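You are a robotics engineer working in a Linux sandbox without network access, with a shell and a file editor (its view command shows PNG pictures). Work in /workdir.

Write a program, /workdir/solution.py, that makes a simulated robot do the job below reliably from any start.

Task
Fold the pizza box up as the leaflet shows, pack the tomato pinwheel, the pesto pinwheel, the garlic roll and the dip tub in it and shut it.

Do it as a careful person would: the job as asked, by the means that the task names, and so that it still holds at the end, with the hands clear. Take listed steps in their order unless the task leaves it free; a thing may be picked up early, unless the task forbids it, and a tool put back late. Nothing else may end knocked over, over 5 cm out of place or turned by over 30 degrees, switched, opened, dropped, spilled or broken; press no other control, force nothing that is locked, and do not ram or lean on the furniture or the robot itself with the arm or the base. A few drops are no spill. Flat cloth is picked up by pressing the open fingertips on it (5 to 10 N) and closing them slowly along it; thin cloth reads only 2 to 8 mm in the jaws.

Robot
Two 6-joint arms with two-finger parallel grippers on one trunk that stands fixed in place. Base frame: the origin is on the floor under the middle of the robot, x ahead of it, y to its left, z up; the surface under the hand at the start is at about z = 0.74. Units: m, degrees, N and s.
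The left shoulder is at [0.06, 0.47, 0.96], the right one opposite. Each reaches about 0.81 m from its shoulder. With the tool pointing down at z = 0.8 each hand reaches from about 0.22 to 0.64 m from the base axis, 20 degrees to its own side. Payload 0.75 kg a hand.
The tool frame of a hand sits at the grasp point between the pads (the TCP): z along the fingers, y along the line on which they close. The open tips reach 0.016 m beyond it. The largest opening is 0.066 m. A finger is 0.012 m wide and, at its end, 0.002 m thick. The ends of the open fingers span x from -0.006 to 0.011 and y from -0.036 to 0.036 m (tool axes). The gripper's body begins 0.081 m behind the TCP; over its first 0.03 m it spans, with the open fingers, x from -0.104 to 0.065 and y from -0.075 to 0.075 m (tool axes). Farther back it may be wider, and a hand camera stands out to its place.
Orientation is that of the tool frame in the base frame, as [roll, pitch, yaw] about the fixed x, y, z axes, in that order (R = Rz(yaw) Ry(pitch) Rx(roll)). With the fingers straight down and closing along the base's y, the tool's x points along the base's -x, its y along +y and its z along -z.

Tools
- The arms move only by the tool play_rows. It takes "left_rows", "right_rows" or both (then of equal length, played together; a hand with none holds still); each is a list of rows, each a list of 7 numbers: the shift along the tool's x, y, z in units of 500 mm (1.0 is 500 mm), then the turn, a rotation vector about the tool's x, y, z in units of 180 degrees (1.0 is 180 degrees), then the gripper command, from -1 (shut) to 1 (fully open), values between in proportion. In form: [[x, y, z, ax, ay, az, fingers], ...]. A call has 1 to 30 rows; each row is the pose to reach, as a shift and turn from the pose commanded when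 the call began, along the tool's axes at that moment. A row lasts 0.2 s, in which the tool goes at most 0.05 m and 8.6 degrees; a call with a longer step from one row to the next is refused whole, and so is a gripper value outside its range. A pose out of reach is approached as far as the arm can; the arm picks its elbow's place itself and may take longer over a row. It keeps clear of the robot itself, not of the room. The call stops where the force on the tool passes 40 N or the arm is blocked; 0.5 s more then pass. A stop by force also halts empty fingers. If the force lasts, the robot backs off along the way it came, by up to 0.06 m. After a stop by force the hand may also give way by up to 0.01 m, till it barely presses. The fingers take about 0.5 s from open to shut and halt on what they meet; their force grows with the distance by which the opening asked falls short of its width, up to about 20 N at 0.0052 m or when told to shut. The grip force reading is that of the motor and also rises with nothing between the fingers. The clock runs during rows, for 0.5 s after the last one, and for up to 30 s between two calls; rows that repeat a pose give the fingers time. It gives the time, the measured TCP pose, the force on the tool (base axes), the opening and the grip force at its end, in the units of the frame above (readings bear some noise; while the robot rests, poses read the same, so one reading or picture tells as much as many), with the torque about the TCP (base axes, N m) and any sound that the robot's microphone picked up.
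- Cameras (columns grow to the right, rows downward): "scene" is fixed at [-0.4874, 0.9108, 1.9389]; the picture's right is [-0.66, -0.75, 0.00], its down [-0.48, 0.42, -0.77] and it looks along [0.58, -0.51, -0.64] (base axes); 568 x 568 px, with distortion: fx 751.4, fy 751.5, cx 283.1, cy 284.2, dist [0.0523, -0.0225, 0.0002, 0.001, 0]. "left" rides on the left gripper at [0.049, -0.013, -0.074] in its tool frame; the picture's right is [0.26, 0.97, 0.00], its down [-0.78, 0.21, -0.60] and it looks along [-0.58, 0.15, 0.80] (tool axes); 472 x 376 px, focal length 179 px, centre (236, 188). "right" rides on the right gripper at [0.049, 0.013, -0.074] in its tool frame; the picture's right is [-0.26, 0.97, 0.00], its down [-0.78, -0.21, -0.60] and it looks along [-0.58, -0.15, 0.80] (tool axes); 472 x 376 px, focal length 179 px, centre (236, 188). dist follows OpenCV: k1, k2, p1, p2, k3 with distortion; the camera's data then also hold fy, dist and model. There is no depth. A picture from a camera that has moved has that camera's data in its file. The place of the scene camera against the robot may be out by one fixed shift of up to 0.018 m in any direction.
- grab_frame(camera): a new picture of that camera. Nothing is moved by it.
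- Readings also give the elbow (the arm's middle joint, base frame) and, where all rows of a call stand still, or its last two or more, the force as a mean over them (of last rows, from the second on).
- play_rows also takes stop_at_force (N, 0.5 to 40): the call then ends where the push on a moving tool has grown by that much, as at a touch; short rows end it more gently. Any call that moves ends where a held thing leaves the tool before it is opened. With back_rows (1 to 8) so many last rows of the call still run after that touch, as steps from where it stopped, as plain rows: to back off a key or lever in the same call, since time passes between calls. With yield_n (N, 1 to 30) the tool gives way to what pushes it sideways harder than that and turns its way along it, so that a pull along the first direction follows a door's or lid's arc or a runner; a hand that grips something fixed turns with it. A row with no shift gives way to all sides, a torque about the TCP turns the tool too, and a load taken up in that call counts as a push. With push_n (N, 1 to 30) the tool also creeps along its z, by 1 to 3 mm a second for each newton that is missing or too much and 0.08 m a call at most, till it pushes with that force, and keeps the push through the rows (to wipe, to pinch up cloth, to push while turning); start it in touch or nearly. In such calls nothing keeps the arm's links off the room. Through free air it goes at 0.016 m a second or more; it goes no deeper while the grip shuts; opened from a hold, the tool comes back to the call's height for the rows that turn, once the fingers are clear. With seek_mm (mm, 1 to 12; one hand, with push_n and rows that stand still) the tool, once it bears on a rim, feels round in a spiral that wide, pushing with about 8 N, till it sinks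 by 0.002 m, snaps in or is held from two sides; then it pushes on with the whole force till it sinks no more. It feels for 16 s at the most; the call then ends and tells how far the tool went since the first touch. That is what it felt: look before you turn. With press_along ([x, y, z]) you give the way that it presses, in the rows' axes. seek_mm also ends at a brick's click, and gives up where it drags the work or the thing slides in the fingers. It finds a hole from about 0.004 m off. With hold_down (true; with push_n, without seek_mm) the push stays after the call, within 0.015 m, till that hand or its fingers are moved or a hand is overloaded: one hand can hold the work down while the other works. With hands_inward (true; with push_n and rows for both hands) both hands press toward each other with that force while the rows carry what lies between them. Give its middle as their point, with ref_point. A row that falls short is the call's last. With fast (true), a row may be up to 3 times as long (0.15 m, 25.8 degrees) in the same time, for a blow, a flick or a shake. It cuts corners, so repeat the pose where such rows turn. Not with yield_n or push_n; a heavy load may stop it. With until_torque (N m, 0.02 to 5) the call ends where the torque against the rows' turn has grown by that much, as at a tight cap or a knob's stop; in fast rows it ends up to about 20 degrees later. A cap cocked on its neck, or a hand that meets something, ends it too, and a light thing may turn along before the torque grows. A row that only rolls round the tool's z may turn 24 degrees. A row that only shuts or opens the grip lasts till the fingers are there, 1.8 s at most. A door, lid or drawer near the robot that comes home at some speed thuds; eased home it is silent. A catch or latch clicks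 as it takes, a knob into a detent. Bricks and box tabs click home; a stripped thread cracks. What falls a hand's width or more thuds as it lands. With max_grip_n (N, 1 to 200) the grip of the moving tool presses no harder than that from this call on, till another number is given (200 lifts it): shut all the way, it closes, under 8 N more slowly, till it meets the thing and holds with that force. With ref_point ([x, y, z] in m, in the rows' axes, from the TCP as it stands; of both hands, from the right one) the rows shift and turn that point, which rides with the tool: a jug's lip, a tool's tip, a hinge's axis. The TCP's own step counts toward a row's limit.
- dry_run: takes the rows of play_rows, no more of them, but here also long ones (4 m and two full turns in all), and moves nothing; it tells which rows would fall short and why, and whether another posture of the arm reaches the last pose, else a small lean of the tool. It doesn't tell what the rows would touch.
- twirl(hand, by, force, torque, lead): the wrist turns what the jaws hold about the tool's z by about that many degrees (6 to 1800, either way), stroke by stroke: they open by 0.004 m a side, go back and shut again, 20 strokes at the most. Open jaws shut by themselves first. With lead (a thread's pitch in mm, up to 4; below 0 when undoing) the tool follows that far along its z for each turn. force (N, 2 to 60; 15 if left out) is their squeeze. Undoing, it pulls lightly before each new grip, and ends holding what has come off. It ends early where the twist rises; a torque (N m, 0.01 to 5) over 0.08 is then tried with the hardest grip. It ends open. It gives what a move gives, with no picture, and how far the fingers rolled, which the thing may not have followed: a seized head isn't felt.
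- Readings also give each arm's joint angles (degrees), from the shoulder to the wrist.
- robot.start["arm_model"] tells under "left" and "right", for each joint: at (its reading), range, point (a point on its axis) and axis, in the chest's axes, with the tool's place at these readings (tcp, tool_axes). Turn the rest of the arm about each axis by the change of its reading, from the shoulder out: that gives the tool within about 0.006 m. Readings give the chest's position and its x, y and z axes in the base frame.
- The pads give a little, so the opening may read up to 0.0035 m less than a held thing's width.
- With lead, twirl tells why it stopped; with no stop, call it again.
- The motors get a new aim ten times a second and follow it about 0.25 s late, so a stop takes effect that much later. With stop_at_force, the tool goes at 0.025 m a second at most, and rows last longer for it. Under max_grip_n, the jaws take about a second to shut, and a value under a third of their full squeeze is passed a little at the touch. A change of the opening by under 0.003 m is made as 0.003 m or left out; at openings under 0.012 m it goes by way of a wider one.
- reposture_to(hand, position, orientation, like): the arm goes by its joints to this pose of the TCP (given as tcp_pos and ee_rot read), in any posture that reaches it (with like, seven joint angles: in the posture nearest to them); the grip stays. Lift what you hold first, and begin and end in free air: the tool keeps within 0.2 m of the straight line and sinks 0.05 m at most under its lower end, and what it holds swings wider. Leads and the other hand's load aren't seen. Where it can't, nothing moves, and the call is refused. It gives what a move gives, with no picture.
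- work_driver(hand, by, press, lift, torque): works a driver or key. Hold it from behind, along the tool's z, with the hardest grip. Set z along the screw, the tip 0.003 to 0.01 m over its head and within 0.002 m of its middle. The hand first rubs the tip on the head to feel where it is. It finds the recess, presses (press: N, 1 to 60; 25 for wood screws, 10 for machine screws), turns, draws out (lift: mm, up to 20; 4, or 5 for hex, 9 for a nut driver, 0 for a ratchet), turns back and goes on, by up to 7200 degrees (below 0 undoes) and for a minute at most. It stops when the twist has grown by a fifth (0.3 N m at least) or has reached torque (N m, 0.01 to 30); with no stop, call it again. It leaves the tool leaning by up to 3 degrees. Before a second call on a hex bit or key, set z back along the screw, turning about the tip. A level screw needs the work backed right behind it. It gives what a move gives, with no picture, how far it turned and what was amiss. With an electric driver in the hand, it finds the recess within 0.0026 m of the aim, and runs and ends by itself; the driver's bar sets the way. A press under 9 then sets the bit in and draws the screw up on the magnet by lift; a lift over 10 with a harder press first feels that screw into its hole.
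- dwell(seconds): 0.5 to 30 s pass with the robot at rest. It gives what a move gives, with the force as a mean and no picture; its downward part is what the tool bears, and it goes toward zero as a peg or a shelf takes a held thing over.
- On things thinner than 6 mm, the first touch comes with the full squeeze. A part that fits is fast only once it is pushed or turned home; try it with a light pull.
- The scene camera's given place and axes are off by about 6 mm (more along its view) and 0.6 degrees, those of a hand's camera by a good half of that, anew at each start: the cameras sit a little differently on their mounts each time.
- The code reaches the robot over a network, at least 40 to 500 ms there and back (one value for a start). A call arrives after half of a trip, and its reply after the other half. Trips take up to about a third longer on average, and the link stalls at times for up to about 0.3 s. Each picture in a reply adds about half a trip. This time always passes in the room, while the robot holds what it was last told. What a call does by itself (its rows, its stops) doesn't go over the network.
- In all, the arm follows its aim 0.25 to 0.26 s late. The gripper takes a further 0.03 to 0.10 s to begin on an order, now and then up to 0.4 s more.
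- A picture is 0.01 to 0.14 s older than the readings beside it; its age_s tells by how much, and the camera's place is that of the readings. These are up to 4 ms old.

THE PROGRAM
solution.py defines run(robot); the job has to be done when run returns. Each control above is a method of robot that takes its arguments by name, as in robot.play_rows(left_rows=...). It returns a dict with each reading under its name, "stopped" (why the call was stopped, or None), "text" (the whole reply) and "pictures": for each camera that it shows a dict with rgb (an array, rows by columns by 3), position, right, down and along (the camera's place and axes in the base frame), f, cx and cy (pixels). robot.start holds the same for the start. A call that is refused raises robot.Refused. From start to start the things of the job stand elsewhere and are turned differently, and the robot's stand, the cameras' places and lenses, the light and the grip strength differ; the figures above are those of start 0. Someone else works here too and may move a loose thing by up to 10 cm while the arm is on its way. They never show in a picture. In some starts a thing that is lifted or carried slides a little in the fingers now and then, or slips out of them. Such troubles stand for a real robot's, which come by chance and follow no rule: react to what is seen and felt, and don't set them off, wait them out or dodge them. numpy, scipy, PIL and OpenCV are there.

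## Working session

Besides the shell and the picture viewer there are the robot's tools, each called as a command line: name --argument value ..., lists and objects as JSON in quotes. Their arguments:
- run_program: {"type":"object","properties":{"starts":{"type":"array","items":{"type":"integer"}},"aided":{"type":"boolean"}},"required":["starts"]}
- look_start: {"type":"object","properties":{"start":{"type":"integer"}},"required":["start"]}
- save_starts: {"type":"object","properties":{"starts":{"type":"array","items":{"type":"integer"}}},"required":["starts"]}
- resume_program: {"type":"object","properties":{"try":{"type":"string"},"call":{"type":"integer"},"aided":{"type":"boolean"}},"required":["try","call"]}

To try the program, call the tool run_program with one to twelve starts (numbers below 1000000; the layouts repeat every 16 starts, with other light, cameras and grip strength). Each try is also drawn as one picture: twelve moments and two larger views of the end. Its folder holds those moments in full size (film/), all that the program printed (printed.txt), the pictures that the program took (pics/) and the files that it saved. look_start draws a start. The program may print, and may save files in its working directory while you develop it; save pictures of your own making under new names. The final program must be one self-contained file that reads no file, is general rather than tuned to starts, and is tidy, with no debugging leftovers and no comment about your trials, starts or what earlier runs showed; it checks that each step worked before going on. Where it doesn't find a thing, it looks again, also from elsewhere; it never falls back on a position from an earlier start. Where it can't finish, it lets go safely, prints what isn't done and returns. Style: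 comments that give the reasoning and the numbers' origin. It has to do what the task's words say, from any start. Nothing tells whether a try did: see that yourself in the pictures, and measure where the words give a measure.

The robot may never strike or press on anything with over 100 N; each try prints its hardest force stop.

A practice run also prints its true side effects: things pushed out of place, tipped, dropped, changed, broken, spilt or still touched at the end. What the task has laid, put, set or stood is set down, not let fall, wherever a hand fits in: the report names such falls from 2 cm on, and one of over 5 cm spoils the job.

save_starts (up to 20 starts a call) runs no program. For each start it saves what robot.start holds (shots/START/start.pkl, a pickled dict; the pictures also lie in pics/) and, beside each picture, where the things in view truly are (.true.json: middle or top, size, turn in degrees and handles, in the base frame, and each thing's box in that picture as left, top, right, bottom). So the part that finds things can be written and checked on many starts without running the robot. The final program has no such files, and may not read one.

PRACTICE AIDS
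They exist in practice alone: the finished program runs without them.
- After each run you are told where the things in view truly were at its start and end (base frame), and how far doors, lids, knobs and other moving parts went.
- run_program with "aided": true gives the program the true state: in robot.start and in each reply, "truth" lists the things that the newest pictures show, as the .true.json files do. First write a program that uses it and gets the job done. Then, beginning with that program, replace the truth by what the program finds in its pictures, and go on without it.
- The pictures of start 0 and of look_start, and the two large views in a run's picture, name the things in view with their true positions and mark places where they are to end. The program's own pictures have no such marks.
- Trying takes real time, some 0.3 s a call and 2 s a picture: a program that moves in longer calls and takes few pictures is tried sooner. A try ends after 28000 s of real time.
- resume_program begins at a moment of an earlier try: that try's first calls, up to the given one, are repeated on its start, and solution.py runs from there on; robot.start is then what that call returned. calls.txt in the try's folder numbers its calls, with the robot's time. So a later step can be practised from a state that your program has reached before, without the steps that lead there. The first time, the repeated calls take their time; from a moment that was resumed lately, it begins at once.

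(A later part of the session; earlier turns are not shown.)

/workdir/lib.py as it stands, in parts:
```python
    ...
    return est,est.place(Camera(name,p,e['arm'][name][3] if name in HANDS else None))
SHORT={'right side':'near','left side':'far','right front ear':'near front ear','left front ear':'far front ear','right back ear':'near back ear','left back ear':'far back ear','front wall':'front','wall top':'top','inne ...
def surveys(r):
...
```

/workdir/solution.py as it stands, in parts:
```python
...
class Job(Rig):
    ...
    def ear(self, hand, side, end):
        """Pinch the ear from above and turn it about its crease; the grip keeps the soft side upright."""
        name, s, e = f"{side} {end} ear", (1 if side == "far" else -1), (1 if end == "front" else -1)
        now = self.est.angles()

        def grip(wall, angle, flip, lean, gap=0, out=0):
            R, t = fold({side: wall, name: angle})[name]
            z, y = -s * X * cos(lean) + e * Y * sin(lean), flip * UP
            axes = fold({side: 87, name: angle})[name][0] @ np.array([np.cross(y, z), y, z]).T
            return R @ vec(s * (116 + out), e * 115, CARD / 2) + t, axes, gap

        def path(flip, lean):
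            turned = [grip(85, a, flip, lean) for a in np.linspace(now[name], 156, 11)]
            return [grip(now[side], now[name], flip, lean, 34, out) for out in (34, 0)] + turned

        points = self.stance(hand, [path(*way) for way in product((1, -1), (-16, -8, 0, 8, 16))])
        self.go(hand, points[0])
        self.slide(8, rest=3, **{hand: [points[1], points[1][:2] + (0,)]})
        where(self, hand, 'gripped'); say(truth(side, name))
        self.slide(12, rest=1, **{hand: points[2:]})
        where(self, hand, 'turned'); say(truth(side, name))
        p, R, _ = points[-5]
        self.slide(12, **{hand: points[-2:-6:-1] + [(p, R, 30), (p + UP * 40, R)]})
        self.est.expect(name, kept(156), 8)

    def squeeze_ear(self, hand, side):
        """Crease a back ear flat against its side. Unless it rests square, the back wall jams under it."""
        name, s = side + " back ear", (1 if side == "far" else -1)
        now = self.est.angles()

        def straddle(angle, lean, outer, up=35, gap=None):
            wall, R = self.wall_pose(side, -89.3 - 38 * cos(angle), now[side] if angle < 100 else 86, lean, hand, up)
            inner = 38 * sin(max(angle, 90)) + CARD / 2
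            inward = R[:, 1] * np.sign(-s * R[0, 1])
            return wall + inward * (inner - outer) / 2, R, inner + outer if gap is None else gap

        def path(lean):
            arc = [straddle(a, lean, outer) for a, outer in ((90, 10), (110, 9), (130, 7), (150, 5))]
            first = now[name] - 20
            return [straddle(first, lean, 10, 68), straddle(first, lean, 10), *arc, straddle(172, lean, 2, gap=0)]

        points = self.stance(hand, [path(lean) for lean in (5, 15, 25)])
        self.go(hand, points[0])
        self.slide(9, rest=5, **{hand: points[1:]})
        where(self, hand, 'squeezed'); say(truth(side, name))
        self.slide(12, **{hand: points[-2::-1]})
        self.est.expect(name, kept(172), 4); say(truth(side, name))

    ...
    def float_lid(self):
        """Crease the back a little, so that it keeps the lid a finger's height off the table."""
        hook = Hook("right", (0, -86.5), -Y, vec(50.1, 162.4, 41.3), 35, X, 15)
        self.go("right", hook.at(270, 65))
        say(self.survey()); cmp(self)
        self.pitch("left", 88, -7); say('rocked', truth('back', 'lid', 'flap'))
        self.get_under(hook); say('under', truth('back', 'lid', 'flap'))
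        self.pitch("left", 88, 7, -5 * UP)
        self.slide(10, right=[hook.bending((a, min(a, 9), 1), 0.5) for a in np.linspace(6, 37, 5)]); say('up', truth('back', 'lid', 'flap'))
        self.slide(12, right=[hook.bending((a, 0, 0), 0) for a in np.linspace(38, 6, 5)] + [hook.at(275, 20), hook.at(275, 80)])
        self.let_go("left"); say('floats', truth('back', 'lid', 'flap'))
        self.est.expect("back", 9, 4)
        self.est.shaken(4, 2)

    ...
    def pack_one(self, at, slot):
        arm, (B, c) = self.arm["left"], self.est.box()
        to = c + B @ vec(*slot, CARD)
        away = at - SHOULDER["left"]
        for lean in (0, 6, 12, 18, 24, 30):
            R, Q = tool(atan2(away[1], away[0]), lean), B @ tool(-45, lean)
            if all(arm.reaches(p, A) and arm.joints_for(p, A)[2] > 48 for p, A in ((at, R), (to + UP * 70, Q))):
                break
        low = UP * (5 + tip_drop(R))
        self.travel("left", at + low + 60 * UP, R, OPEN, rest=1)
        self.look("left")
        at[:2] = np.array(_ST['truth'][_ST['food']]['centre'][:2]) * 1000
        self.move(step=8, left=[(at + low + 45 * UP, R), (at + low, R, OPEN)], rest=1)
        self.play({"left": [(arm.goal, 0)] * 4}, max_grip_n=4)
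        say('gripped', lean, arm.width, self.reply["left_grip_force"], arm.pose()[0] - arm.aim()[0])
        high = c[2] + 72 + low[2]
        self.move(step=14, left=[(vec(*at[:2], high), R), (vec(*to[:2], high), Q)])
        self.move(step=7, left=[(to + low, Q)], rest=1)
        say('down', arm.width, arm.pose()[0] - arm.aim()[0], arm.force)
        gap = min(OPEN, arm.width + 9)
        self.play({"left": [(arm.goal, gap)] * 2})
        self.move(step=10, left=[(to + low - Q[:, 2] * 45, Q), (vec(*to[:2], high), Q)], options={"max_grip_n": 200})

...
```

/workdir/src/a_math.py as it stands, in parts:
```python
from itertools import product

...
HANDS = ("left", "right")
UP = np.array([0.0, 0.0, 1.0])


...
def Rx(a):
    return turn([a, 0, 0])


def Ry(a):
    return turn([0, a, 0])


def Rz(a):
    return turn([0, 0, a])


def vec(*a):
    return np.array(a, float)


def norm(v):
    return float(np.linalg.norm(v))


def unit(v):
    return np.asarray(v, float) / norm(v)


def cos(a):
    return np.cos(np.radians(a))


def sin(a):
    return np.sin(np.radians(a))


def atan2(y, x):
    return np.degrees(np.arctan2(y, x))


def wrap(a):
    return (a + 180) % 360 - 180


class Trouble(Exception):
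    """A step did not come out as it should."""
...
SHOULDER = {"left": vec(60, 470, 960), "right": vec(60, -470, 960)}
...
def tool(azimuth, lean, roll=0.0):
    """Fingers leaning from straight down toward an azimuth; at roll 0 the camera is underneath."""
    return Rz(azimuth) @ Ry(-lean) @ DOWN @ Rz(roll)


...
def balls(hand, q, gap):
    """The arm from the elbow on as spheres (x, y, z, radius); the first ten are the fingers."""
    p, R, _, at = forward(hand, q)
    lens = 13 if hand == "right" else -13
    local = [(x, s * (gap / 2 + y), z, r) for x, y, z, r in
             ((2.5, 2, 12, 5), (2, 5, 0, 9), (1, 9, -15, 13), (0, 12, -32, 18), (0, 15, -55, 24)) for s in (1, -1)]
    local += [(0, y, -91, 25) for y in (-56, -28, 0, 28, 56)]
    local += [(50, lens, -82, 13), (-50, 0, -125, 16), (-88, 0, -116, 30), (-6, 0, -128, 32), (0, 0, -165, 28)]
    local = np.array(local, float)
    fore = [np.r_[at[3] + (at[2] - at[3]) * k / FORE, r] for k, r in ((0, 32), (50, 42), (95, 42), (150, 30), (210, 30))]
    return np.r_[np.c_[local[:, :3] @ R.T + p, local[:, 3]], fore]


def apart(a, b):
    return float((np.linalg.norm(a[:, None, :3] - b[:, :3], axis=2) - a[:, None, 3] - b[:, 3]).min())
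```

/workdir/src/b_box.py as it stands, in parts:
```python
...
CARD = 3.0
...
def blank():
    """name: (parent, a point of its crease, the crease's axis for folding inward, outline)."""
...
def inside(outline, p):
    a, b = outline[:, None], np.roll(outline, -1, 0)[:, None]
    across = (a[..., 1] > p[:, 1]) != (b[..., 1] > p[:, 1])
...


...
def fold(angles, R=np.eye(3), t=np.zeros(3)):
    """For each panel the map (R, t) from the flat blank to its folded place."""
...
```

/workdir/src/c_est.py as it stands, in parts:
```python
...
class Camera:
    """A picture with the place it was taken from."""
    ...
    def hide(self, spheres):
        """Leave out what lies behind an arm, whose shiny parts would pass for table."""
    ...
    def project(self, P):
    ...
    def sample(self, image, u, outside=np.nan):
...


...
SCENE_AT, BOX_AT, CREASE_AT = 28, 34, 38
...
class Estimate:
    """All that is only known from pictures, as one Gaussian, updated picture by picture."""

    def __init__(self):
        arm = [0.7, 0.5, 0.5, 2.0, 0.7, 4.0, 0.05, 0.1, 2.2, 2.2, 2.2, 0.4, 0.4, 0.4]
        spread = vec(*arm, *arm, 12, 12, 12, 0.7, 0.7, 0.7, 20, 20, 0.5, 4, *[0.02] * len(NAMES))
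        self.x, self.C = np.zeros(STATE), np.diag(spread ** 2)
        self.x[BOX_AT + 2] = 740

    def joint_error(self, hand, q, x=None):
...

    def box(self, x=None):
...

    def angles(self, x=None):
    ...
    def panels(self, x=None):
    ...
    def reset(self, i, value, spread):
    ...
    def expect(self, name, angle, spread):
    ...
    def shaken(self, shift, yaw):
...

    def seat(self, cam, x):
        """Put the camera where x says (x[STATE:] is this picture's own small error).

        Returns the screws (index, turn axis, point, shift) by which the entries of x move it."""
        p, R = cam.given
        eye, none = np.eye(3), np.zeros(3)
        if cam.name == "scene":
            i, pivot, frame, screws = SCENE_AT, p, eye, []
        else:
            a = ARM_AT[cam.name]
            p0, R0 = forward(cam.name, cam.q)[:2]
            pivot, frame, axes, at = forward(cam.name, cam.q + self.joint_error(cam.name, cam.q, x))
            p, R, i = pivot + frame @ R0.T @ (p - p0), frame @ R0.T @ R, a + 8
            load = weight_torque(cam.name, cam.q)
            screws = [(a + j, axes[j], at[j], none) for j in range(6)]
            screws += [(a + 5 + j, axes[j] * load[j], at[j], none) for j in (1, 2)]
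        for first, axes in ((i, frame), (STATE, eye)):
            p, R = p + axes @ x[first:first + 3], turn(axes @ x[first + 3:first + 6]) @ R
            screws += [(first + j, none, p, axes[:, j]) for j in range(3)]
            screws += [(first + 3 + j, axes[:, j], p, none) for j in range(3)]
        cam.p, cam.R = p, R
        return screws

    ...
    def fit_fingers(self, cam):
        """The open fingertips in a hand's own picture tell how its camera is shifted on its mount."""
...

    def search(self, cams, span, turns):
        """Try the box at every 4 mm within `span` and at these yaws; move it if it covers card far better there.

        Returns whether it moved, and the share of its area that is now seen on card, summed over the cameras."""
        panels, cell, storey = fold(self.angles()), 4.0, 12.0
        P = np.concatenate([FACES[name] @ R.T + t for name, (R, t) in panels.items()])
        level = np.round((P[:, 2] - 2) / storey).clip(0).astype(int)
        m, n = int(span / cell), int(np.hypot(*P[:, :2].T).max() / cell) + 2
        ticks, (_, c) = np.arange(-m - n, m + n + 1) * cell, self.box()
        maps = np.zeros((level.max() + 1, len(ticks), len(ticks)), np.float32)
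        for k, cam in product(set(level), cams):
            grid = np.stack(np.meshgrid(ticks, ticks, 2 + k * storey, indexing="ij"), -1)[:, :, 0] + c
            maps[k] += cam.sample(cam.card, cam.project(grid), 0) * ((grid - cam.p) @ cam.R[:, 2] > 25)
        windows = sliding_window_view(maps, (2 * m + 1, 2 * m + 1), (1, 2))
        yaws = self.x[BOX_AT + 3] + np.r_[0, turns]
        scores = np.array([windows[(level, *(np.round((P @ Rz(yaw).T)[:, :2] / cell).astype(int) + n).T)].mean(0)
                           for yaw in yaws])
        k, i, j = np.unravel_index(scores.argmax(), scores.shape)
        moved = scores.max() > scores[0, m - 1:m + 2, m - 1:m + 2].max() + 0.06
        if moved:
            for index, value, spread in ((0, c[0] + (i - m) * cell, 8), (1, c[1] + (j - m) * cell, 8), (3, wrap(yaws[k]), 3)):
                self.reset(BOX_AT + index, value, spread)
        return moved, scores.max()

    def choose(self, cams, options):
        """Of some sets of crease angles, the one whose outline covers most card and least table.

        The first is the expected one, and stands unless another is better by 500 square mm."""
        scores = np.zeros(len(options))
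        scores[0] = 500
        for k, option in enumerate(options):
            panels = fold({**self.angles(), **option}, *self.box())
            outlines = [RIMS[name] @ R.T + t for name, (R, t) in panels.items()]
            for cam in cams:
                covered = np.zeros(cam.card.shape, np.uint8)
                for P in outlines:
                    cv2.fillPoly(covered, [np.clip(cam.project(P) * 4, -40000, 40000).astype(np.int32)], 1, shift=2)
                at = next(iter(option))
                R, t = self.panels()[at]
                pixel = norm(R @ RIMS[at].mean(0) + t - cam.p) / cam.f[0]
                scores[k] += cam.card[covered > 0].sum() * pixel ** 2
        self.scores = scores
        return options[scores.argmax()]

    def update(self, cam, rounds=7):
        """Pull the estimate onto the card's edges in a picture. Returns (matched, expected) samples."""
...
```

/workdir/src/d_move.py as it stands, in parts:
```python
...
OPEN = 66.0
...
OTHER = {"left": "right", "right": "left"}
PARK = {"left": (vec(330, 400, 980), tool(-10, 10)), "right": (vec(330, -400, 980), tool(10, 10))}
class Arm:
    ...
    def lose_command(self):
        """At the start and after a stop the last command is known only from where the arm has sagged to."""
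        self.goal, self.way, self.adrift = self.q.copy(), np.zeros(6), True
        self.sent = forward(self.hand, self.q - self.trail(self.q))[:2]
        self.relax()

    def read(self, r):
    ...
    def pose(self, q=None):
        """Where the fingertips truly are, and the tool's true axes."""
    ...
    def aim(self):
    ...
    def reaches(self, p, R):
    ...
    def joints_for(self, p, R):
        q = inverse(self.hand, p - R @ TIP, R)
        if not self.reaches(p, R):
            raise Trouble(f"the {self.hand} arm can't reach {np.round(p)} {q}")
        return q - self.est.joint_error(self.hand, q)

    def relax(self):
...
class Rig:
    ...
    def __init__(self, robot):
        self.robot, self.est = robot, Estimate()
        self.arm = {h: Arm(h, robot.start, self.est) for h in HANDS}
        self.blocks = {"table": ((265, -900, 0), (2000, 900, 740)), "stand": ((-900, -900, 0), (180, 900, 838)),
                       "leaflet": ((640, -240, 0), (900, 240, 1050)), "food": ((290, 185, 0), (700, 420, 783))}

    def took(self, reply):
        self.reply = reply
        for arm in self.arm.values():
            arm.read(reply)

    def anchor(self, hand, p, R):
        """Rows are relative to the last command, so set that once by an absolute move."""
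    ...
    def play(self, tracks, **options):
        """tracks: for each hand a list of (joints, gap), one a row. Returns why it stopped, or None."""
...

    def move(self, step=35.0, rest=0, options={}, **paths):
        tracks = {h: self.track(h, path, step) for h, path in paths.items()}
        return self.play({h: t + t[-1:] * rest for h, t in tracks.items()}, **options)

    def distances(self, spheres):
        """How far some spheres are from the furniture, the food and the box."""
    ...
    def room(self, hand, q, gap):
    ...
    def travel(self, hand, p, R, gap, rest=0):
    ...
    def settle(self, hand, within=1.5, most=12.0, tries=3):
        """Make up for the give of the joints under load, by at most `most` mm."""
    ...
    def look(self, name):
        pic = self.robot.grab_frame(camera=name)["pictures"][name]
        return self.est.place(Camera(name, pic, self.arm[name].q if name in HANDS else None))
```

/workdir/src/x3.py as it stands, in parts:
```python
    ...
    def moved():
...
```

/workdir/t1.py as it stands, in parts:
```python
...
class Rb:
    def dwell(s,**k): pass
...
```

```bash
cd /workdir; cat > src/c_food.py <<'E'
# ---------------------------------------------------------------- the food

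# name: (height of the rings that show it, width in the jaws, its place in the box). The places are
# 64 mm apart, which leaves room for the fingers between the foods and for the wings beside them.
FOOD = {"tomato pinwheel": (23, 52, (32, -34)), "pesto pinwheel": (23, 52, (-32, -34)),
        "garlic roll": (15, 42, (32, 30)), "dip tub": (29, 46, (-32, 30))}
FOOD_RADIUS = 27.0


def spot_food(cam, name, around, span, taken=()):
    """The likeliest place of a food within `span` of a point on the surface that it stands on, or None.

    The picture is laid onto the level of the food's rings, a point a mm. A filter for circular symmetry
    answers to spiral, lid and outline alike, and not to the board's grain; colour tells which food it is."""
    ticks = np.arange(-span - 32, span + 33.0)
    grid = np.stack(np.meshgrid(ticks, ticks, FOOD[name][0], indexing="ij"), -1)[:, :, 0] + around
    u = cam.project(grid)
    light, red, warm = (cam.sample(c, u, 0) for c in (cam.light, cam.red, cam.warm))
    seen = ((warm > 0.3) | (light > 62)) & ((grid - cam.p) @ cam.R[:, 2] > 25)
    x, y = np.mgrid[-32:33, -32:33]

    def mean(image, inner, outer, kernel=1):
        ring = (np.hypot(x, y) >= inner) & (np.hypot(x, y) <= outer)
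        return fftconvolve(image, ring * kernel / ring.sum(), "valid").real

    def rings(image, faint, inner, outer):
        gx, gy = np.gradient(image)
        direction = (gx + 1j * gy) ** 2 / (gx * gx + gy * gy + faint ** 2)
        return mean(direction * binary_erosion(seen, iterations=2), inner, outer, np.exp(-2j * np.arctan2(y, x)))

    def between(value, low, high):
        return np.clip(np.minimum(value - low, high - value) / 0.06 + 0.5, 0, 1)

    share, shade = mean(seen * 1.0, 0, 18), np.log(light + 10)
    redness, warmth = (mean(c * seen, 0, 18) / np.maximum(share, 0.3) for c in (red, warm))
    spiral = rings(shade, 0.02, 5, 20)
    outline = (rings(shade, 0.02, 24, 27.5) + rings(red, 0.015, 24, 27.5)) / 2
    # Mean redness: roll 0.26, pesto 0.3, tomato 0.45, the tub's label 0.9 (less in a glare) in a white rim.
    if name == "dip tub":
        score = (outline + rings(red, 0.015, 17, 22)) / 2 * between(mean(warm, 22, 24), -1, 0.45) * (redness > 0.1)
    elif name == "garlic roll":
        score = (1.4 * outline - abs(spiral - 0.05)) * between(redness, 0.15, 0.38) * between(warmth, 0.58, 1.1)
    else:
        low, high = (0.37, 0.64) if name == "tomato pinwheel" else (0.15, 0.38)
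        score = spiral * between(redness, low, high) * between(mean(warm, 18, 23), 0.5, 2)
    places = grid[32:-32, 32:-32] - UP * FOOD[name][0]
    for p in taken:
        score[np.linalg.norm((places - p)[..., :2], axis=2) < FOOD_RADIUS] = 0
    best = np.unravel_index((score * (share > 0.7)).argmax(), score.shape)
    cam.food_score = score[best]
    return places[best] if score[best] > 0.3 else None


E
python3 - <<'E'
s=open('/workdir/src/d_move.py').read()
s=s.replace("self.goal, self.way, self.adrift = self.q.copy(), np.zeros(6), True","self.goal, self.way = self.q.copy(), np.zeros(6)")
s=s.replace('''            raise Trouble(f"the {self.hand} arm can't reach {np.round(p)} {q}")''','''            raise Trouble(f"the {self.hand} arm can't reach {np.round(p)}")''')
s=s.replace('''        self.robot, self.est = robot, Estimate()
''','''        self.robot, self.est, self.clicks = robot, Estimate(), 0
''')
s=s.replace('''        self.reply = reply
''','''        self.reply = reply
        self.clicks += str(reply.get("heard")).count("click")
''')
s=s.replace('''        return self.est.place(Camera(name, pic, self.arm[name].q if name in HANDS else None))
''','''        cam = self.est.place(Camera(name, pic, self.arm[name].q if name in HANDS else None))
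        for hand, arm in self.arm.items():
            if hand != name:
                cam.hide(balls(hand, arm.q + self.est.joint_error(hand, arm.q), arm.gap))
        return cam

    def park(self, hand):
        self.arm[hand].relax()
        self.travel(hand, *PARK[hand], OPEN)

    def withdraw(self):
        """From any state: let go, draw both hands back along their fingers and up, and park them."""
        for hand, arm in self.arm.items():
            p, R = arm.pose()
            arm.goal, arm.trim = arm.q, np.zeros(6)
            gap = min(OPEN, max(arm.gap, arm.width + 20))
            way = [p - 30 * R[:, 2] + up * UP for up in (0, 35, 70) if p[2] + up < TABLE + 160]
            with suppress(Trouble):
                self.move(step=10, options={"max_grip_n": 200},
                          **{hand: [(p, R, gap, NONE)] + [(to, R) for to in way if arm.reaches(to, R)]})
        for hand in sorted(HANDS, key=lambda h: -self.arm[h].pose()[0][2]):
            self.park(hand)
            self.anchor(hand, *PARK[hand])


''')
s=s.replace("def move(self, step=35.0, rest=0, options={}, **paths):","def move(self, step=35.0, rest=0, options=None, **paths):").replace("for h, t in tracks.items()}, **options)","for h, t in tracks.items()}, **options or {})")
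open('/workdir/src/d_move.py','w').write(s)
s=open('/workdir/src/a_math.py').read()
s=s.replace("from itertools import product","from contextlib import suppress\nfrom itertools import product")
s=s.replace('''UP = np.array([0.0, 0.0, 1.0])
''','''X, Y, UP = np.eye(3)
NONE = np.zeros(3)
# The table's top and near edge in the base frame, and the top of the 12 mm serving board.
TABLE, TABLE_EDGE, BOARD = 740.0, 270.0, 752.0
''')
s=s.replace("(150, 30), (210, 30))]","(150, 30), (210, 30), (255, 32), (300, 42))]")
open('/workdir/src/a_math.py','w').write(s)
s=open('/workdir/src/c_est.py').read()
s=s.replace("        self.x[BOX_AT + 2] = 740\n","        self.x[BOX_AT:BOX_AT + 3] = 470, 0, TABLE\n")
s=s.replace('''    def __init__(self):
        arm = [0.7''','''    def __init__(self):
        self.forget()

    def forget(self):
        arm = [0.7''')
open('/workdir/src/c_est.py','w').write(s)
E
cat > src/e_job.py <<'E'
# ---------------------------------------------------------------- handling card

# Each hand leans away from its own shoulder; that adds reach and keeps the two hands apart.
AWAY = {"left": -Y, "right": Y}


def jaws(across, ramp, along, lean):
    """Tool axes that close along `across`, tips ahead by `ramp` that way and by `lean` toward `along`."""
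    down = across * sin(ramp) - UP * cos(ramp)
    z, x = down * cos(lean) + along * sin(lean), down * sin(lean) - along * cos(lean)
    return np.array([x, np.cross(z, x), z]).T


def tip_drop(R):
    """How far the lowest corner of a fingertip (10 by 2 mm) hangs under its middle."""
    return 5 * abs(R[2, 0]) + 2 * abs(R[2, 1])


def kept(angle):
    """The angle that a crease springs back to after a bend; a fit to this card's behaviour."""
    return max(0.0, 0.55 * angle - 4)


class Hook:
    """The flat inner face of one open finger, as a ramp under a flap's edge. All in the box frame."""

    def __init__(self, hand, crease, out, lengths, ramp, along, lean):
        self.hand, self.crease, self.out, self.lengths = hand, vec(*crease, CARD / 2), out, np.atleast_1d(lengths)
        self.R = jaws(-out, ramp, along, lean)
        self.middle = (-out * cos(ramp) + UP * sin(ramp)) * OPEN / 2
        # The inner face itself slopes by 4 degrees.
        self.slope = 86 - ramp

    def at(self, out, up, push=NONE):
        """The tip keeps 2.5 mm off the table: pushed along it tip first, it would dig in."""
        p = self.crease + self.out * out
        p[2] = max(up, tip_drop(self.R) + 2.5)
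        return p + self.middle, self.R, OPEN, push

    def bending(self, angles, force, depth=13):
        """The pose that holds the flap at these angles, one a crease, the tip `depth` past its edge."""
        slopes = np.cumsum(angles)
        angle, face = slopes[-1], max(slopes[-1], self.slope)
        out = self.lengths @ cos(slopes) + CARD / 2 * sin(angle) - depth * cos(face)
        up = self.lengths @ sin(slopes) + CARD / 2 * (1 - cos(angle)) - depth * sin(face)
        return self.at(out, up, (UP * cos(angle) - self.out * sin(angle)) * force)

    def path(self, start, end, force=0.0, count=8):
        return [self.bending(a, force * min(1, a / 70)) for a in np.linspace(start, end, count)]


class Bench(Rig):
    """Looks and moves in the box frame. A point of a path is (tips, tool axes[, gap[, push in N]])."""

    held = None

    def angle(self, name):
        return self.est.angles()[name]

    def survey(self, *options):
        """Find the box anew with all cameras, and choose among sets of crease angles if some are given."""
        cams = [self.look(name) for name in ("scene", *HANDS)]
        before = self.est.box()[1]
        for _ in range(2):
            if options:
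                for name, angle in self.est.choose(cams, options).items():
                    self.est.expect(name, angle, 6)
            if not self.est.search(cams, 120, np.arange(-30, 31, 3))[0]:
                break
        for cam in cams:
            self.est.update(cam)
        return norm(self.est.box()[1] - before)

    def recheck(self):
        """A last look from just above, before a hand goes in."""
        if self.survey() > 20:
            raise Trouble("the box has been moved")

    def measure(self, name, expected):
        self.survey(*({name: a} for a in (expected, *range(0, 101, 10))))
        return self.angle(name)

    def confirm(self, name, expected, least):
        if self.measure(name, expected) < least:
            raise Trouble(f"the {name} stands at {self.angle(name):.0f} degrees only")

    def world(self, point):
        B, c = self.est.box()
        return (c + B @ point[0], B @ point[1]) + tuple(point[2:3]) + tuple(B @ f for f in point[3:])

    def go(self, hand, point):
        self.arm[hand].relax()
        self.travel(hand, *self.world(point)[:3])

    def slide(self, step, rest=0, **paths):
        self.move(step=step, rest=rest, **{h: [self.world(p) for p in path] for h, path in paths.items()})

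    def here(self, hand):
        B, c = self.est.box()
        p, R = self.arm[hand].aim()
        return B.T @ (p - c), B.T @ R

    def lift(self, hand, by=60):
        arm = self.arm[hand]
        p, R = arm.aim()
        arm.trim = np.zeros(6)
        self.move(step=12, **{hand: [(p, R, arm.gap, NONE), (p + UP * 10, R), (p + UP * by, R)]})

    def stance(self, hand, paths, avoid=()):
        """Which of some paths leaves most room for the hand's body and keeps the joints off their limits."""
        arm, other = self.arm[hand], self.arm[OTHER[hand]]
        swept = [balls(other.hand, other.goal, other.gap)]
        swept += [balls(other.hand, other.joints_for(*self.world(p)[:2]), p[2]) for p in avoid]
        swept, costs, self.shape = np.concatenate(swept), {}, self.est.panels()
        for k, path in enumerate(paths):
            points = [self.world(p)[:3] for p in path]
            if not all(arm.reaches(p, R) for p, R, _ in points):
                continue
            joints = np.array([arm.joints_for(p, R) for p, R, _ in points])
            if abs(np.diff(joints, axis=0)).max(initial=0) > 60:
                continue
            margins = []
            for q, (_, _, gap) in zip(joints, points):
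                b = balls(hand, q, gap)
                margins.append([apart(b, swept), *self.distances(b[8:]).values(), 3 * (q[4] - 12), 5 * (69 - q[1]),
                                2 * (q[2] - 20), 130 - abs(q[3]), 2 * (168 - abs(q[5]))])
            costs[k] = np.exp(-np.min(margins, 0) / 12).sum()
        if not costs:
            raise Trouble(f"the {hand} hand can't reach the box")
        return min(costs, key=costs.get)

    def pin(self, hand, spots, avoid):
        """Press the card on the table with shut fingertips, out of the way of the other hand's path."""
        B, c = self.est.box()
        paths = []
        for x, y in spots:
            away = B.T @ (c - SHOULDER[hand]) + [x, y, 0]
            for swerve, lean, roll in product((-60, -30, 0, 30, 60), (15, 27, 39, 50), (-90, -45, 0, 45, 90)):
                R = tool(atan2(away[1], away[0]) + swerve, lean, roll)
                paths.append([(vec(x, y, CARD + tip_drop(R)), R, 0)])
        p, R, _ = paths[self.stance(hand, paths, avoid)][0]
        self.go(hand, (p + UP * 30, R, 0))
        self.slide(6, **{hand: [(p, R), (p, R, 0, -UP * PIN_FORCE)]})

    def drag(self, x, y, yaw):
        """Slide the blank with a hand on the base and one on the lid; card slips on the table, not on the pads."""
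        for _ in range(4):
            B, c = self.est.box()
            to, by = vec(x, y, c[2]), wrap(yaw - atan2(B[1, 0], B[0, 0]))
            if norm(to - c) < 10 and abs(by) < 4:
                return
            by = np.clip(by, -50, 50)
            on_lid = min((vec(a, -200, 4) for a in (-40, 30)), key=lambda p: abs((c + B @ p)[0] - 420))
            spots = {"left": (vec(-10, 50, 4), tool(-55, 25), 4), "right": (on_lid, tool(35, 25), 8)}
            for hand, (p, R, _) in spots.items():
                self.travel(hand, c + B @ p + UP * 35, R, 0)
            self.recheck()
            B, c = self.est.box()
            self.move(step=6, **{h: [(c + B @ p, R), (c + B @ p, R, 0, -UP * f)] for h, (p, R, f) in spots.items()})
            shares = np.linspace(0, 1, 2 + int((norm(to - c) + 3.5 * abs(by)) / 6))
            tracks = {}
            for hand, (p, R, force) in spots.items():
                way = [c + (to - c) * k + Rz(by * k) @ B @ p for k in shares]
                push = force * (0.5 * unit(way[-1] - way[0]) - UP)
                tracks[hand] = [(self.arm[hand].joints_for(at, R), 0, push) for at in way[1:]]
            self.play(tracks)
            self.est.moved(x, y, atan2(B[1, 0], B[0, 0]) + by, 8)
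            ends = {h: self.arm[h].aim() for h in HANDS}
            self.move(step=12, **{h: [(p, R, 0, NONE), (p + UP * 15, R), (p + UP * 80, R, OPEN)] for h, (p, R) in ends.items()})
            self.survey()
        raise Trouble("the blank doesn't follow the hands")

    def wall_pose(self, name, y, angle, lean, hand, up=32):
        s = 1 if name == "far" else -1
        p = vec(s * (81.5 + up * cos(angle)), y, CARD / 2 + up * sin(angle))
        return p, jaws(-s * X, 90 - angle, AWAY[hand], lean)

    def pinch(self, hand, pose, widths):
        """Come down over an upright wall and shut on it. `pose(rise)` is the grip so far above its place."""
        self.go(hand, pose(42) + (38,))
        self.recheck()
        self.slide(8, rest=3, **{hand: [pose(38) + (38,), pose(0) + (38,), pose(0) + (0,)]})
        if not widths[0] < self.arm[hand].width < widths[1]:
            raise Trouble(f"the {hand} hand has missed the wall")

    def grip_far(self, hand, y, lean):
        if self.held != (hand, y):
            self.pinch(hand, lambda rise: self.wall_pose("far", y, self.angle("far"), lean, hand, 32 + rise), ONE_CARD)
            self.held = hand, y

    def grip_front(self, x=0):
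        if self.held != ("front", x):
            self.pinch("left", lambda rise: (vec(x, 83, 33 + rise), jaws(Y, 0, X, 25)), (5, 14))
            self.held = "front", x

    def let_go(self, hand):
        p, R = self.here(hand)
        self.slide(8, **{hand: [(p, R, 0, NONE), (p, R, 26), (p + UP * 50, R)]})
        self.est.shaken(3, 2)
        self.held = None

    def carry(self, hand, x, y, yaw):
        """Slide the gripped box over the table to where both arms reach well for the next fold."""
        point = self.here(hand)
        self.est.moved(x, y, yaw, 4)
        self.arm[hand].push = NONE
        self.slide(7, **{hand: [point]})

    def pitch(self, hand, about, by, push=NONE):
        """Turn the gripped box about the line y = about on the table; the front rises for by > 0."""
        (p, R), pivot = self.here(hand), vec(0, about, 0)
        self.slide(4, **{hand: [(pivot + Rx(by) @ (p - pivot), Rx(by) @ R, 0, push)]})

    def upright(self, hand, to, force):
        """Turn the gripped far side about its crease and bear down on it."""
        p, R = self.here(hand)
        Q, pivot = Ry(atan2(-R[2, 2], -R[0, 2]) - to), vec(81.5, 0, CARD / 2)
        self.slide(4, **{hand: [(pivot + Q @ (p - pivot), Q @ R, 0, -UP * force)]})
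        self.est.expect("far", to, 3)

    def get_under(self, hook, depth=14):
        """The flap is in the air: straddle its edge from above, then slide one finger beneath it."""
        n = hook.lengths.sum()
        self.slide(8, **{hook.hand: [hook.at(n + 14, 30), hook.at(n + 8, 0), hook.at(n - depth, 0)]})


# A crease yields at about 0.12 N m, so a flap takes 3 to 4.5 N; this much holds the card against that.
PIN_FORCE = 15
# The pads give, so one 3 mm card reads about 2 mm in the jaws, and none reads 0.
ONE_CARD = (0.8, 6)


E
cat > src/f_job.py <<'E'
# ---------------------------------------------------------------- the job

# Views for calibration, for the left hand (mirrored for the right): the tips from a point over the
# blank (x, y, height), then azimuth, lean and roll. They differ widely, so each joint's offset shows.
VIEWS = ((-50, 0, 190, -40, 5, 0), (-30, 110, 130, -55, 0, 0), (-70, 60, 90, -20, 25, -40), (30, 60, 90, -90, 25, 40),
         (-40, 0, 70, -50, 35, 60), (40, 20, 70, -50, 35, -60), (-90, 100, 60, -45, 5, 70), (60, 90, 60, -45, 15, -50))
# From these places, one after the other, the left hand looks for a food.
LOOKOUTS = ((400, 310), (540, 310), (400, 170), (530, 170), (400, 430), (540, 430), (380, 40), (480, 60))
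# The front wall is worked over one of its tabs, on the side away from the robot.
TAB = 42


class Job(Bench):
    """The steps, in the leaflet's order. Each can be begun again after withdraw(); `again` says so."""

    def find_blank(self, again):
        """Find the blank, and on its outline calibrate both arms and all three cameras."""
        est = self.est
        est.forget()
        if again:
            for hand, side in zip(HANDS, (1, -1)):
                self.travel(hand, vec(380, 150 * side, 980), tool(-45 * side, 5), OPEN)
        cams = [self.look(name) for name in ("scene", *HANDS)]
        if est.search(cams, 180, np.arange(-180, 180, 3))[1] < 0.5:
            raise Trouble("the blank is not to be seen")
        if again:
            for hand in HANDS:
                self.park(hand)
        first = est.apparent(self.look("scene"))
        for hand, side in (("right", -1), ("left", 1)):
            poor = 0
            for k, (x, y, z, azimuth, lean, roll) in enumerate(VIEWS):
                # Not too far out: the leaflet stands behind the blank.
                over = np.clip(est.box()[1], (400, -80, TABLE), (450, 0, TABLE)) - (40 * Y if side < 0 else 0)
                self.travel(hand, over + vec(x, y * side, z), tool(azimuth * side, lean, roll * side), OPEN, rest=1)
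                cam = self.look(hand)
                if k == 0:
                    est.fit_fingers(cam)
                    if hand == "right":
                        est.search([est.place(cam)], 100, np.arange(-9, 10, 3))
                        est.shaken(15, 3)
                matched, expected = est.update(cam)
                poor += matched < 0.5 * expected
            self.park(hand)
            if poor > 2:
                raise Trouble("the blank's outline doesn't fit")
        scene = self.look("scene")
        last = est.apparent(scene)
        if norm(last - first) > 9 and again < 2:
            raise Trouble("the blank has been moved")
        est.aim_scene(scene, last)
        est.update(scene)

    # ---- sides

    def sweep_side(self, hook, name, spots):
        """With a finger under a side and the base pinned, bend it so far that it keeps some 75 degrees."""
        hand = hook.hand
        self.pin(OTHER[hand], spots, hook.path(20, 140))
        self.est.expect(name, max(12, self.angle(name)), 8)
        self.est.shaken(5, 2)
        self.survey()
        self.slide(5, **{hand: hook.path(20, 140, 3.5, 16)})
        self.settle(hand)
        self.arm[hand].trim = np.zeros(6)
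        self.slide(8, **{hand: hook.path(140, kept(140) - 12)})
        self.est.expect(name, kept(140), 8)
        self.lift(hand, 50)
        self.lift(OTHER[hand])
        self.confirm(name, kept(140), 62)

    def far_side(self, again):
        """Flat card can't be picked off the table, so seesaw it: press the near side down over the edge."""
        if again and self.measure("far", 0) > 62:
            return
        self.drag(TABLE_EDGE + 82, -32, 8)
        hook, R = Hook("left", (81.5, 50), X, 50, 30, -Y, 45), jaws(X, -10, Y, 20)
        self.go("left", hook.at(66, 55))
        self.go("right", (vec(-124, -30, 30), R, 0))
        self.slide(4, right=[(vec(-124, -30, 4), R), (vec(-124, -30, -3 - 2 * again), R, 0, -1.5 * UP)])
        self.get_under(hook)
        self.slide(2, right=[(vec(-124, -30, 8), R, 0, NONE)])
        self.lift("right", 40)
        self.sweep_side(hook, "far", [(15, -15), (10, -35), (0, 0)])

    def near_side(self, again):
        """From now on the far side is the handle: lifting it a little lifts the other flaps off the table."""
        if again and self.measure("near", 0) > 62:
            return
        self.grip_far("left", 35, 35)
        self.carry("left", 418, -35, 8)
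        hook = Hook("right", (-81.5, -35), -X, 50, 30, Y, 0)
        self.go("right", hook.at(66, 55))
        self.recheck()
        self.pitch("left", -340, 6 + again)
        self.get_under(hook)
        self.pitch("left", -340, -6 - again)
        self.let_go("left")
        self.sweep_side(hook, "near", [(-15, 20), (-10, 40), (0, 0), (10, 20)])

    # ---- ears

    def turn_ear(self, hand, side, end):
        """Pinch the ear from above and turn it about its crease; the grip keeps the soft side upright."""
        name, s, e = f"{side} {end} ear", (1 if side == "far" else -1), (1 if end == "front" else -1)
        now = self.est.angles()

        def grip(wall, angle, flip, lean, gap=0, out=0):
            R, t = fold({side: wall, name: angle})[name]
            z, y = -s * X * cos(lean) + e * Y * sin(lean), flip * UP
            axes = fold({side: 87, name: angle})[name][0] @ np.array([np.cross(y, z), y, z]).T
            return R @ vec(s * (116 + out), e * 115, CARD / 2) + t, axes, gap

        def path(flip, lean):
            turned = [grip(85, a, flip, lean) for a in np.linspace(now[name], 156, 11)]
            return [grip(now[side], now[name], flip, lean, 34, out) for out in (34, 0)] + turned

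        paths = [path(*way) for way in product((1, -1), (-16, -8, 0, 8, 16))]
        points = paths[self.stance(hand, paths)]
        self.go(hand, points[0])
        self.slide(8, rest=3, **{hand: [points[1], points[1][:2] + (0,)]})
        if not ONE_CARD[0] < self.arm[hand].width < ONE_CARD[1]:
            raise Trouble(f"the fingers have missed the {name}")
        self.slide(12, rest=1, **{hand: points[2:]})
        if self.arm[hand].width < ONE_CARD[0]:
            raise Trouble(f"the {name} has slipped out")
        p, R, _ = grip(85, 94, *[way for way in product((1, -1), (-16, -8, 0, 8, 16))][[q is points for q in paths].index(True)])
        back = [point for point, a in zip(points[2:], np.linspace(now[name], 156, 11)) if a > 100]
        self.slide(12, **{hand: back[-2::-1] + [(p, R, 0), (p, R, 30), (p + UP * 40, R)]})
        self.est.expect(name, kept(156), 8)

    def squeeze_ear(self, hand, side):
        """Crease a back ear flat against its side. Unless it rests square, the back wall jams under it."""
        name, s = side + " back ear", (1 if side == "far" else -1)
        now = self.est.angles()

        def straddle(angle, lean, outer, up=35, gap=None):
            wall, R = self.wall_pose(side, -89.3 - 38 * cos(angle), now[side] if angle < 100 else 86, lean, hand, up)
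            inner = 38 * sin(max(angle, 90)) + CARD / 2
            inward = R[:, 1] * np.sign(-s * R[0, 1])
            return wall + inward * (inner - outer) / 2, R, inner + outer if gap is None else gap

        def path(lean):
            arc = [straddle(a, lean, outer) for a, outer in ((90, 10), (110, 9), (130, 7), (150, 5))]
            first = now[name] - 20
            return [straddle(first, lean, 10, 68), straddle(first, lean, 10), *arc, straddle(172, lean, 2, gap=0)]

        paths = [path(lean) for lean in (5, 15, 25)]
        points = paths[self.stance(hand, paths)]
        self.go(hand, points[0])
        self.slide(9, rest=5, **{hand: points[1:]})
        width = self.arm[hand].width
        self.slide(12, **{hand: points[-2::-1]})
        if not 4 < width < 16:
            raise Trouble(f"the {name} doesn't lie flat on its side")
        self.est.expect(name, kept(172), 4)

    def back_ear(self, again, side):
        name = side + " back ear"
        if again:
            self.measure(name, self.angle(name))
        if not self.held:
            self.grip_far("left", 45, 45)
            self.carry("left", 395, -40, 3)
            self.upright("left", 85, 3)
        self.recheck()
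        if self.angle(name) < 70:
            self.turn_ear("right", side, "back")
        self.squeeze_ear("right", side)
        if side == "far":
            self.carry("left", 395, -35, 10)
            self.let_go("left")
            self.park("left")

    def front_ear(self, again, side):
        name = side + " front ear"
        if again and self.measure(name, self.angle(name)) > 75:
            return
        if not self.held:
            self.grip_far("right", *RIGHT_GRIP)
            self.carry("right", 395, -35, 10)
            self.upright("right", 85, 3)
        self.recheck()
        self.turn_ear("left", side, "front")

    # ---- front wall

    def raise_front(self, again):
        """Lift wall, top and inner wall together to upright; they come back to some 40 degrees."""
        if again and self.measure("front", 0) > 30:
            return
        self.grip_far("right", *RIGHT_GRIP)
        self.carry("right", 410, -120, 15)
        self.upright("right", 90, 0)
        hook = Hook("left", (TAB, 86.5), Y, vec(50, 7.1, 48.4), 35, X, 0)
        self.go("left", hook.at(122, 60))
        self.recheck()
        self.pitch("right", -340, 4.5 + again)
        self.get_under(hook)
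        self.pitch("right", -340, -4.5 - again, -10 * UP)
        self.slide(6, left=[hook.bending((a, 5, 5), min(1.5, a / 20)) for a in range(10, 91, 10)])
        self.slide(8, left=[hook.bending((a, 0, 0), 0) for a in (85, 70, 55, 40)] + [hook.at(150, 90)])
        self.confirm("front", 42, 25)
        self.lift("left", 50)

    def roll_front(self, again):
        """Push the inner wall over the ears with one finger, then shut the jaws to fold it down inside."""
        if again:
            locked = {"front": 89.5, "top": 80, "inner": 99}
            self.survey(*({"front": f, "top": t, "inner": i} for f, t, i in
                          product((42, 52), (0, 25, 45), (0, 20, 40))), locked)
            if self.angle("front") > 80:
                return
        self.grip_far("right", *RIGHT_GRIP)
        self.carry("right", 385, -85, 15)
        self.upright("right", 90, 10)
        self.recheck()
        now = vec(*map(self.angle, ("front", "top", "inner")))

        def lead(angles, force, depth=9):
            R, t = fold(dict(zip(("front", "top", "inner"), angles)))["inner"]
            return R @ vec(TAB, 192 - depth, -1.5) + t, R[:, 2] * force

        R = jaws(-Y, 35, X, 0)
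        behind = (Y * cos(35) - UP * sin(35)) * OPEN / 2
        first = lead(now, 0, 14)[0] + behind
        self.go("left", (first + vec(0, 45, 60), R, OPEN))
        path = [(first + vec(0, 35, 15), R), (first + vec(0, 25, 0), R)]
        for *angles, force in ((60, 4, 4, 1), (75, 5, 5, 1.5), (91, 8, 8, 2), (91, 25, 12, 3), (91, 45, 13, 3), (91, 62, 14, 3)):
            p, push = lead(np.maximum(angles, now), force)
            path.append((p + behind, R, OPEN, push))
        self.slide(5, left=path)
        outer, path = vec(TAB, 88, 15), []
        for top, inner in ((76, 14), (88, 16), (92, 30), (92, 45), (92, 60), (85, 78), (80, 95)):
            p, push = lead((90, top, max(inner, now[2])), 4)
            d = p - outer
            R = jaws(-Y, np.clip(atan2(d[2], -d[1]), 0, 38), X, 0)
            gap = min(OPEN, abs(d @ R[:, 1])) * (inner < 85)
            path.append((outer + R[:, 1] * (d @ R[:, 1]) / 2, R, gap, push * UP - 2 * Y))
        self.slide(8, left=path, rest=4)
        # The tabs land on the base short of their slots; a rock of the grip walks them in.
        for rock in (9, 13):
            p, R = self.here("left")
            self.slide(3, rest=2, left=[(p, Rx(-rock) @ R, 0, NONE), (p, Rx(3) @ R), (p, R)])
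            if self.arm["left"].width < 11:
                break
        else:
            raise Trouble("the inner wall doesn't come down")
        self.slide(8, left=[(p, R, 30), (p + UP * 55, R)])
        self.set_walls()

    def set_walls(self):
        for name, angle in (("front", 89.5), ("top", 80), ("inner", 99), ("near", 89), ("far", 89),
                            ("far front ear", 90), ("near front ear", 90)):
            self.est.expect(name, angle, 0.5)

    def lock_front(self, again):
        """Press on the inner wall's top till both tabs have clicked."""
        self.set_walls()
        R = jaws(X, 15, Y, 4)
        for x, y in ((0, 80), (-TAB, 78), (TAB, 82), (0, 77)):
            if self.clicks < 2:
                self.go("left", (vec(x, y, 72), R, 0))
                self.slide(4, rest=3, left=[(vec(x, y, 54), R), (vec(x, y, 54), R, 0, -20 * UP)])
                self.lift("left", 30)
        if self.clicks < 2 and again < 2:
            raise Trouble("the tabs haven't clicked")
        if self.held:
            self.carry("right", 420, -30, 0)
            self.let_go("right")
            self.park("right")

    # ---- the lid's flaps

    def float_lid(self, again=0):
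        """Crease the back a little, so that it keeps the lid a finger's height off the table."""
        self.grip_front()
        self.carry("left", 438, 55, -3)
        hook = Hook("right", (0, -86.5), -Y, vec(50.1, 162.4, 41.3), 35, X, 15)
        self.go("right", hook.at(270, 65))
        self.recheck()
        self.pitch("left", 88, -7)
        self.get_under(hook)
        self.pitch("left", 88, 7, -5 * UP)
        top = 41 + 4 * again
        self.slide(10, right=[hook.bending((a, min(a, 9), 1), 0.5) for a in np.linspace(6, top, 5)])
        self.slide(12, right=[hook.bending((a, 0, 0), 0) for a in np.linspace(top, 6, 5)] + [hook.at(275, 25), hook.at(275, 80)])
        self.let_go("left")
        self.survey(*({"back": a} for a in (9, 0, 3, 6, 12, 15)))
        if self.angle("back") < 5.5:
            raise Trouble("the lid lies on the table")

    def lid_flap(self, again, name, hand, end, place):
        """Hook a flap of the floating lid, pin the lid down and bend the flap over to `end`."""
        least, s = kept(end) - 12, {"far wing": 1, "near wing": -1, "flap": 0}[name]
        if again and self.measure(name, self.angle(name)) > least + 5:
            return
        if self.angle("back") < 4.5:
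            self.float_lid(again)
        B, c = self.est.box()
        if norm(c[:2] - place[:2]) > 25 or abs(wrap(atan2(B[1, 0], B[0, 0]) - place[2])) > 5:
            self.park("right")
            self.grip_front()
            self.carry("left", *place)
            self.let_go("left")
        if s:
            along = AWAY[hand]
            y = -220 - 5 * along[1]
            hooks = [Hook(hand, (s * 77.3, y), s * X, 40.7, 30, along, lean) for lean in (-15, 0, 15, 30, 40, 50)]
            # In line with the hook, or the lid would turn about the pin.
            spots = [(-s * x, y + along[1] * dy) for x in (20, 40, 55) for dy in (5, 20, 35)]
        else:
            hooks = [Hook(hand, (0, -299), -Y, 41.3, 30, X, lean) for lean in (-30, -15, 0, 15, 30)]
            spots = [(0, -170), (0, -190), (0, -210)]
        hook = hooks[self.stance(hand, [[h.at(56, 55), h.at(48, 0)] + h.path(30, end, 0, 4) for h in hooks])]
        self.go(hand, hook.at(56, 70))
        self.recheck()
        self.get_under(hook, 10)
        self.pin(OTHER[hand], spots, hook.path(20, end))
        pin = self.here(OTHER[hand])
        bends = [22, 100] + [135] * (end > 150) + [end]
        for a, b in zip(bends, bends[1:]):
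            path = hook.path(a, b, 4.5, 8)
            # The pinning arm gives way sideways too, so it leans into the other's push.
            self.slide(5, **{hand: path, OTHER[hand]: [pin + (0, -PIN_FORCE * UP - 0.7 * p[3] * [1, 1, 0]) for p in path]})
            self.settle(hand, most=8, tries=1)
        self.arm[hand].trim = np.zeros(6)
        self.slide(8, **{hand: hook.path(end, kept(end) - 12), OTHER[hand]: [pin + (0, -PIN_FORCE * UP)]})
        self.est.expect(name, kept(end), 8)
        self.lift(hand, 50)
        self.lift(OTHER[hand])
        self.est.shaken(5, 2)
        self.est.expect("back", 8, 3)
        self.park(hand)
        self.confirm(name, kept(end), least)

    # ---- packing

    def slot(self, name):
        B, c = self.est.box()
        return c + B @ vec(*FOOD[name][2], CARD)

    def see_food(self, cam, name, around, span):
        """Where the middle of a food's underside is: in the box, on the lid, on the board or on the table."""
        taken = [self.slot(other) for other in self.packed if other != name]
        place = spot_food(cam, name, around, span, taken)
        if place is None:
            return None
        B, c = self.est.box()
        x, y, _ = B.T @ (place - c)
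        if abs(x) < 80 and -300 < y < 84:
            place[2] = TABLE + CARD + max(0, -86.5 - y) * sin(self.angle("back"))
        else:
            u = cam.project(place + [35 * vec(cos(a), sin(a), 0) for a in range(0, 360, 10)])
            wood, grey = cam.sample(cam.warm, u, 0) > 0.4, cam.sample(cam.card, u, 0) < -0.5
            place[2] = BOARD if wood.sum() > grey.sum() else TABLE
        return spot_food(cam, name, place, 16, taken)

    def seek_food(self, name):
        for x, y in LOOKOUTS:
            away = vec(x, y, 0) - SHOULDER["left"]
            self.travel("left", vec(x, y, TABLE + 185), tool(atan2(away[1], away[0]), 4), OPEN)
            cam = self.look("left")
            place = self.see_food(cam, name, vec(x + 20, y, BOARD), 200)
            if place is not None:
                return place, cam
        raise Trouble(f"the {name} is not to be seen")

    def food_grip(self, name, place, cam):
        """Tool axes for taking and for setting down: as upright as reach allows, the fingers clear of the rest."""
        arm, away, best = self.arm["left"], place - SHOULDER["left"], None
        others = [spot_food(cam, other, place, 90, [place]) for other in FOOD if other != name]
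        others = np.array([(*p + 12 * UP, FOOD_RADIUS) for p in others if p is not None] + [(0, 0, 0, 0)])
        self.shape = {k: v for k, v in self.est.panels().items() if k not in ("base", "back", "lid")}
        for lean, swerve in product(range(0, 37, 6), (0, 22, -22, 45, -45, 68, -68, 90)):
            # The jaws open along the box's diagonal, where there is most room.
            R, Q = tool(atan2(away[1], away[0]) + swerve, lean), self.est.box()[0] @ tool(-45, lean)
            poses = (place + 7 * UP, R), (place + 75 * UP, R), (self.slot(name) + 75 * UP, Q)
            if all(arm.reaches(*pose) and arm.joints_for(*pose)[2] > 46 for pose in poses):
                fingers = balls("left", arm.joints_for(*poses[0]), OPEN)[:10]
                score = min(4, apart(fingers, others), self.distances(fingers)["box"] + 6) - lean / 10 - abs(swerve) / 50
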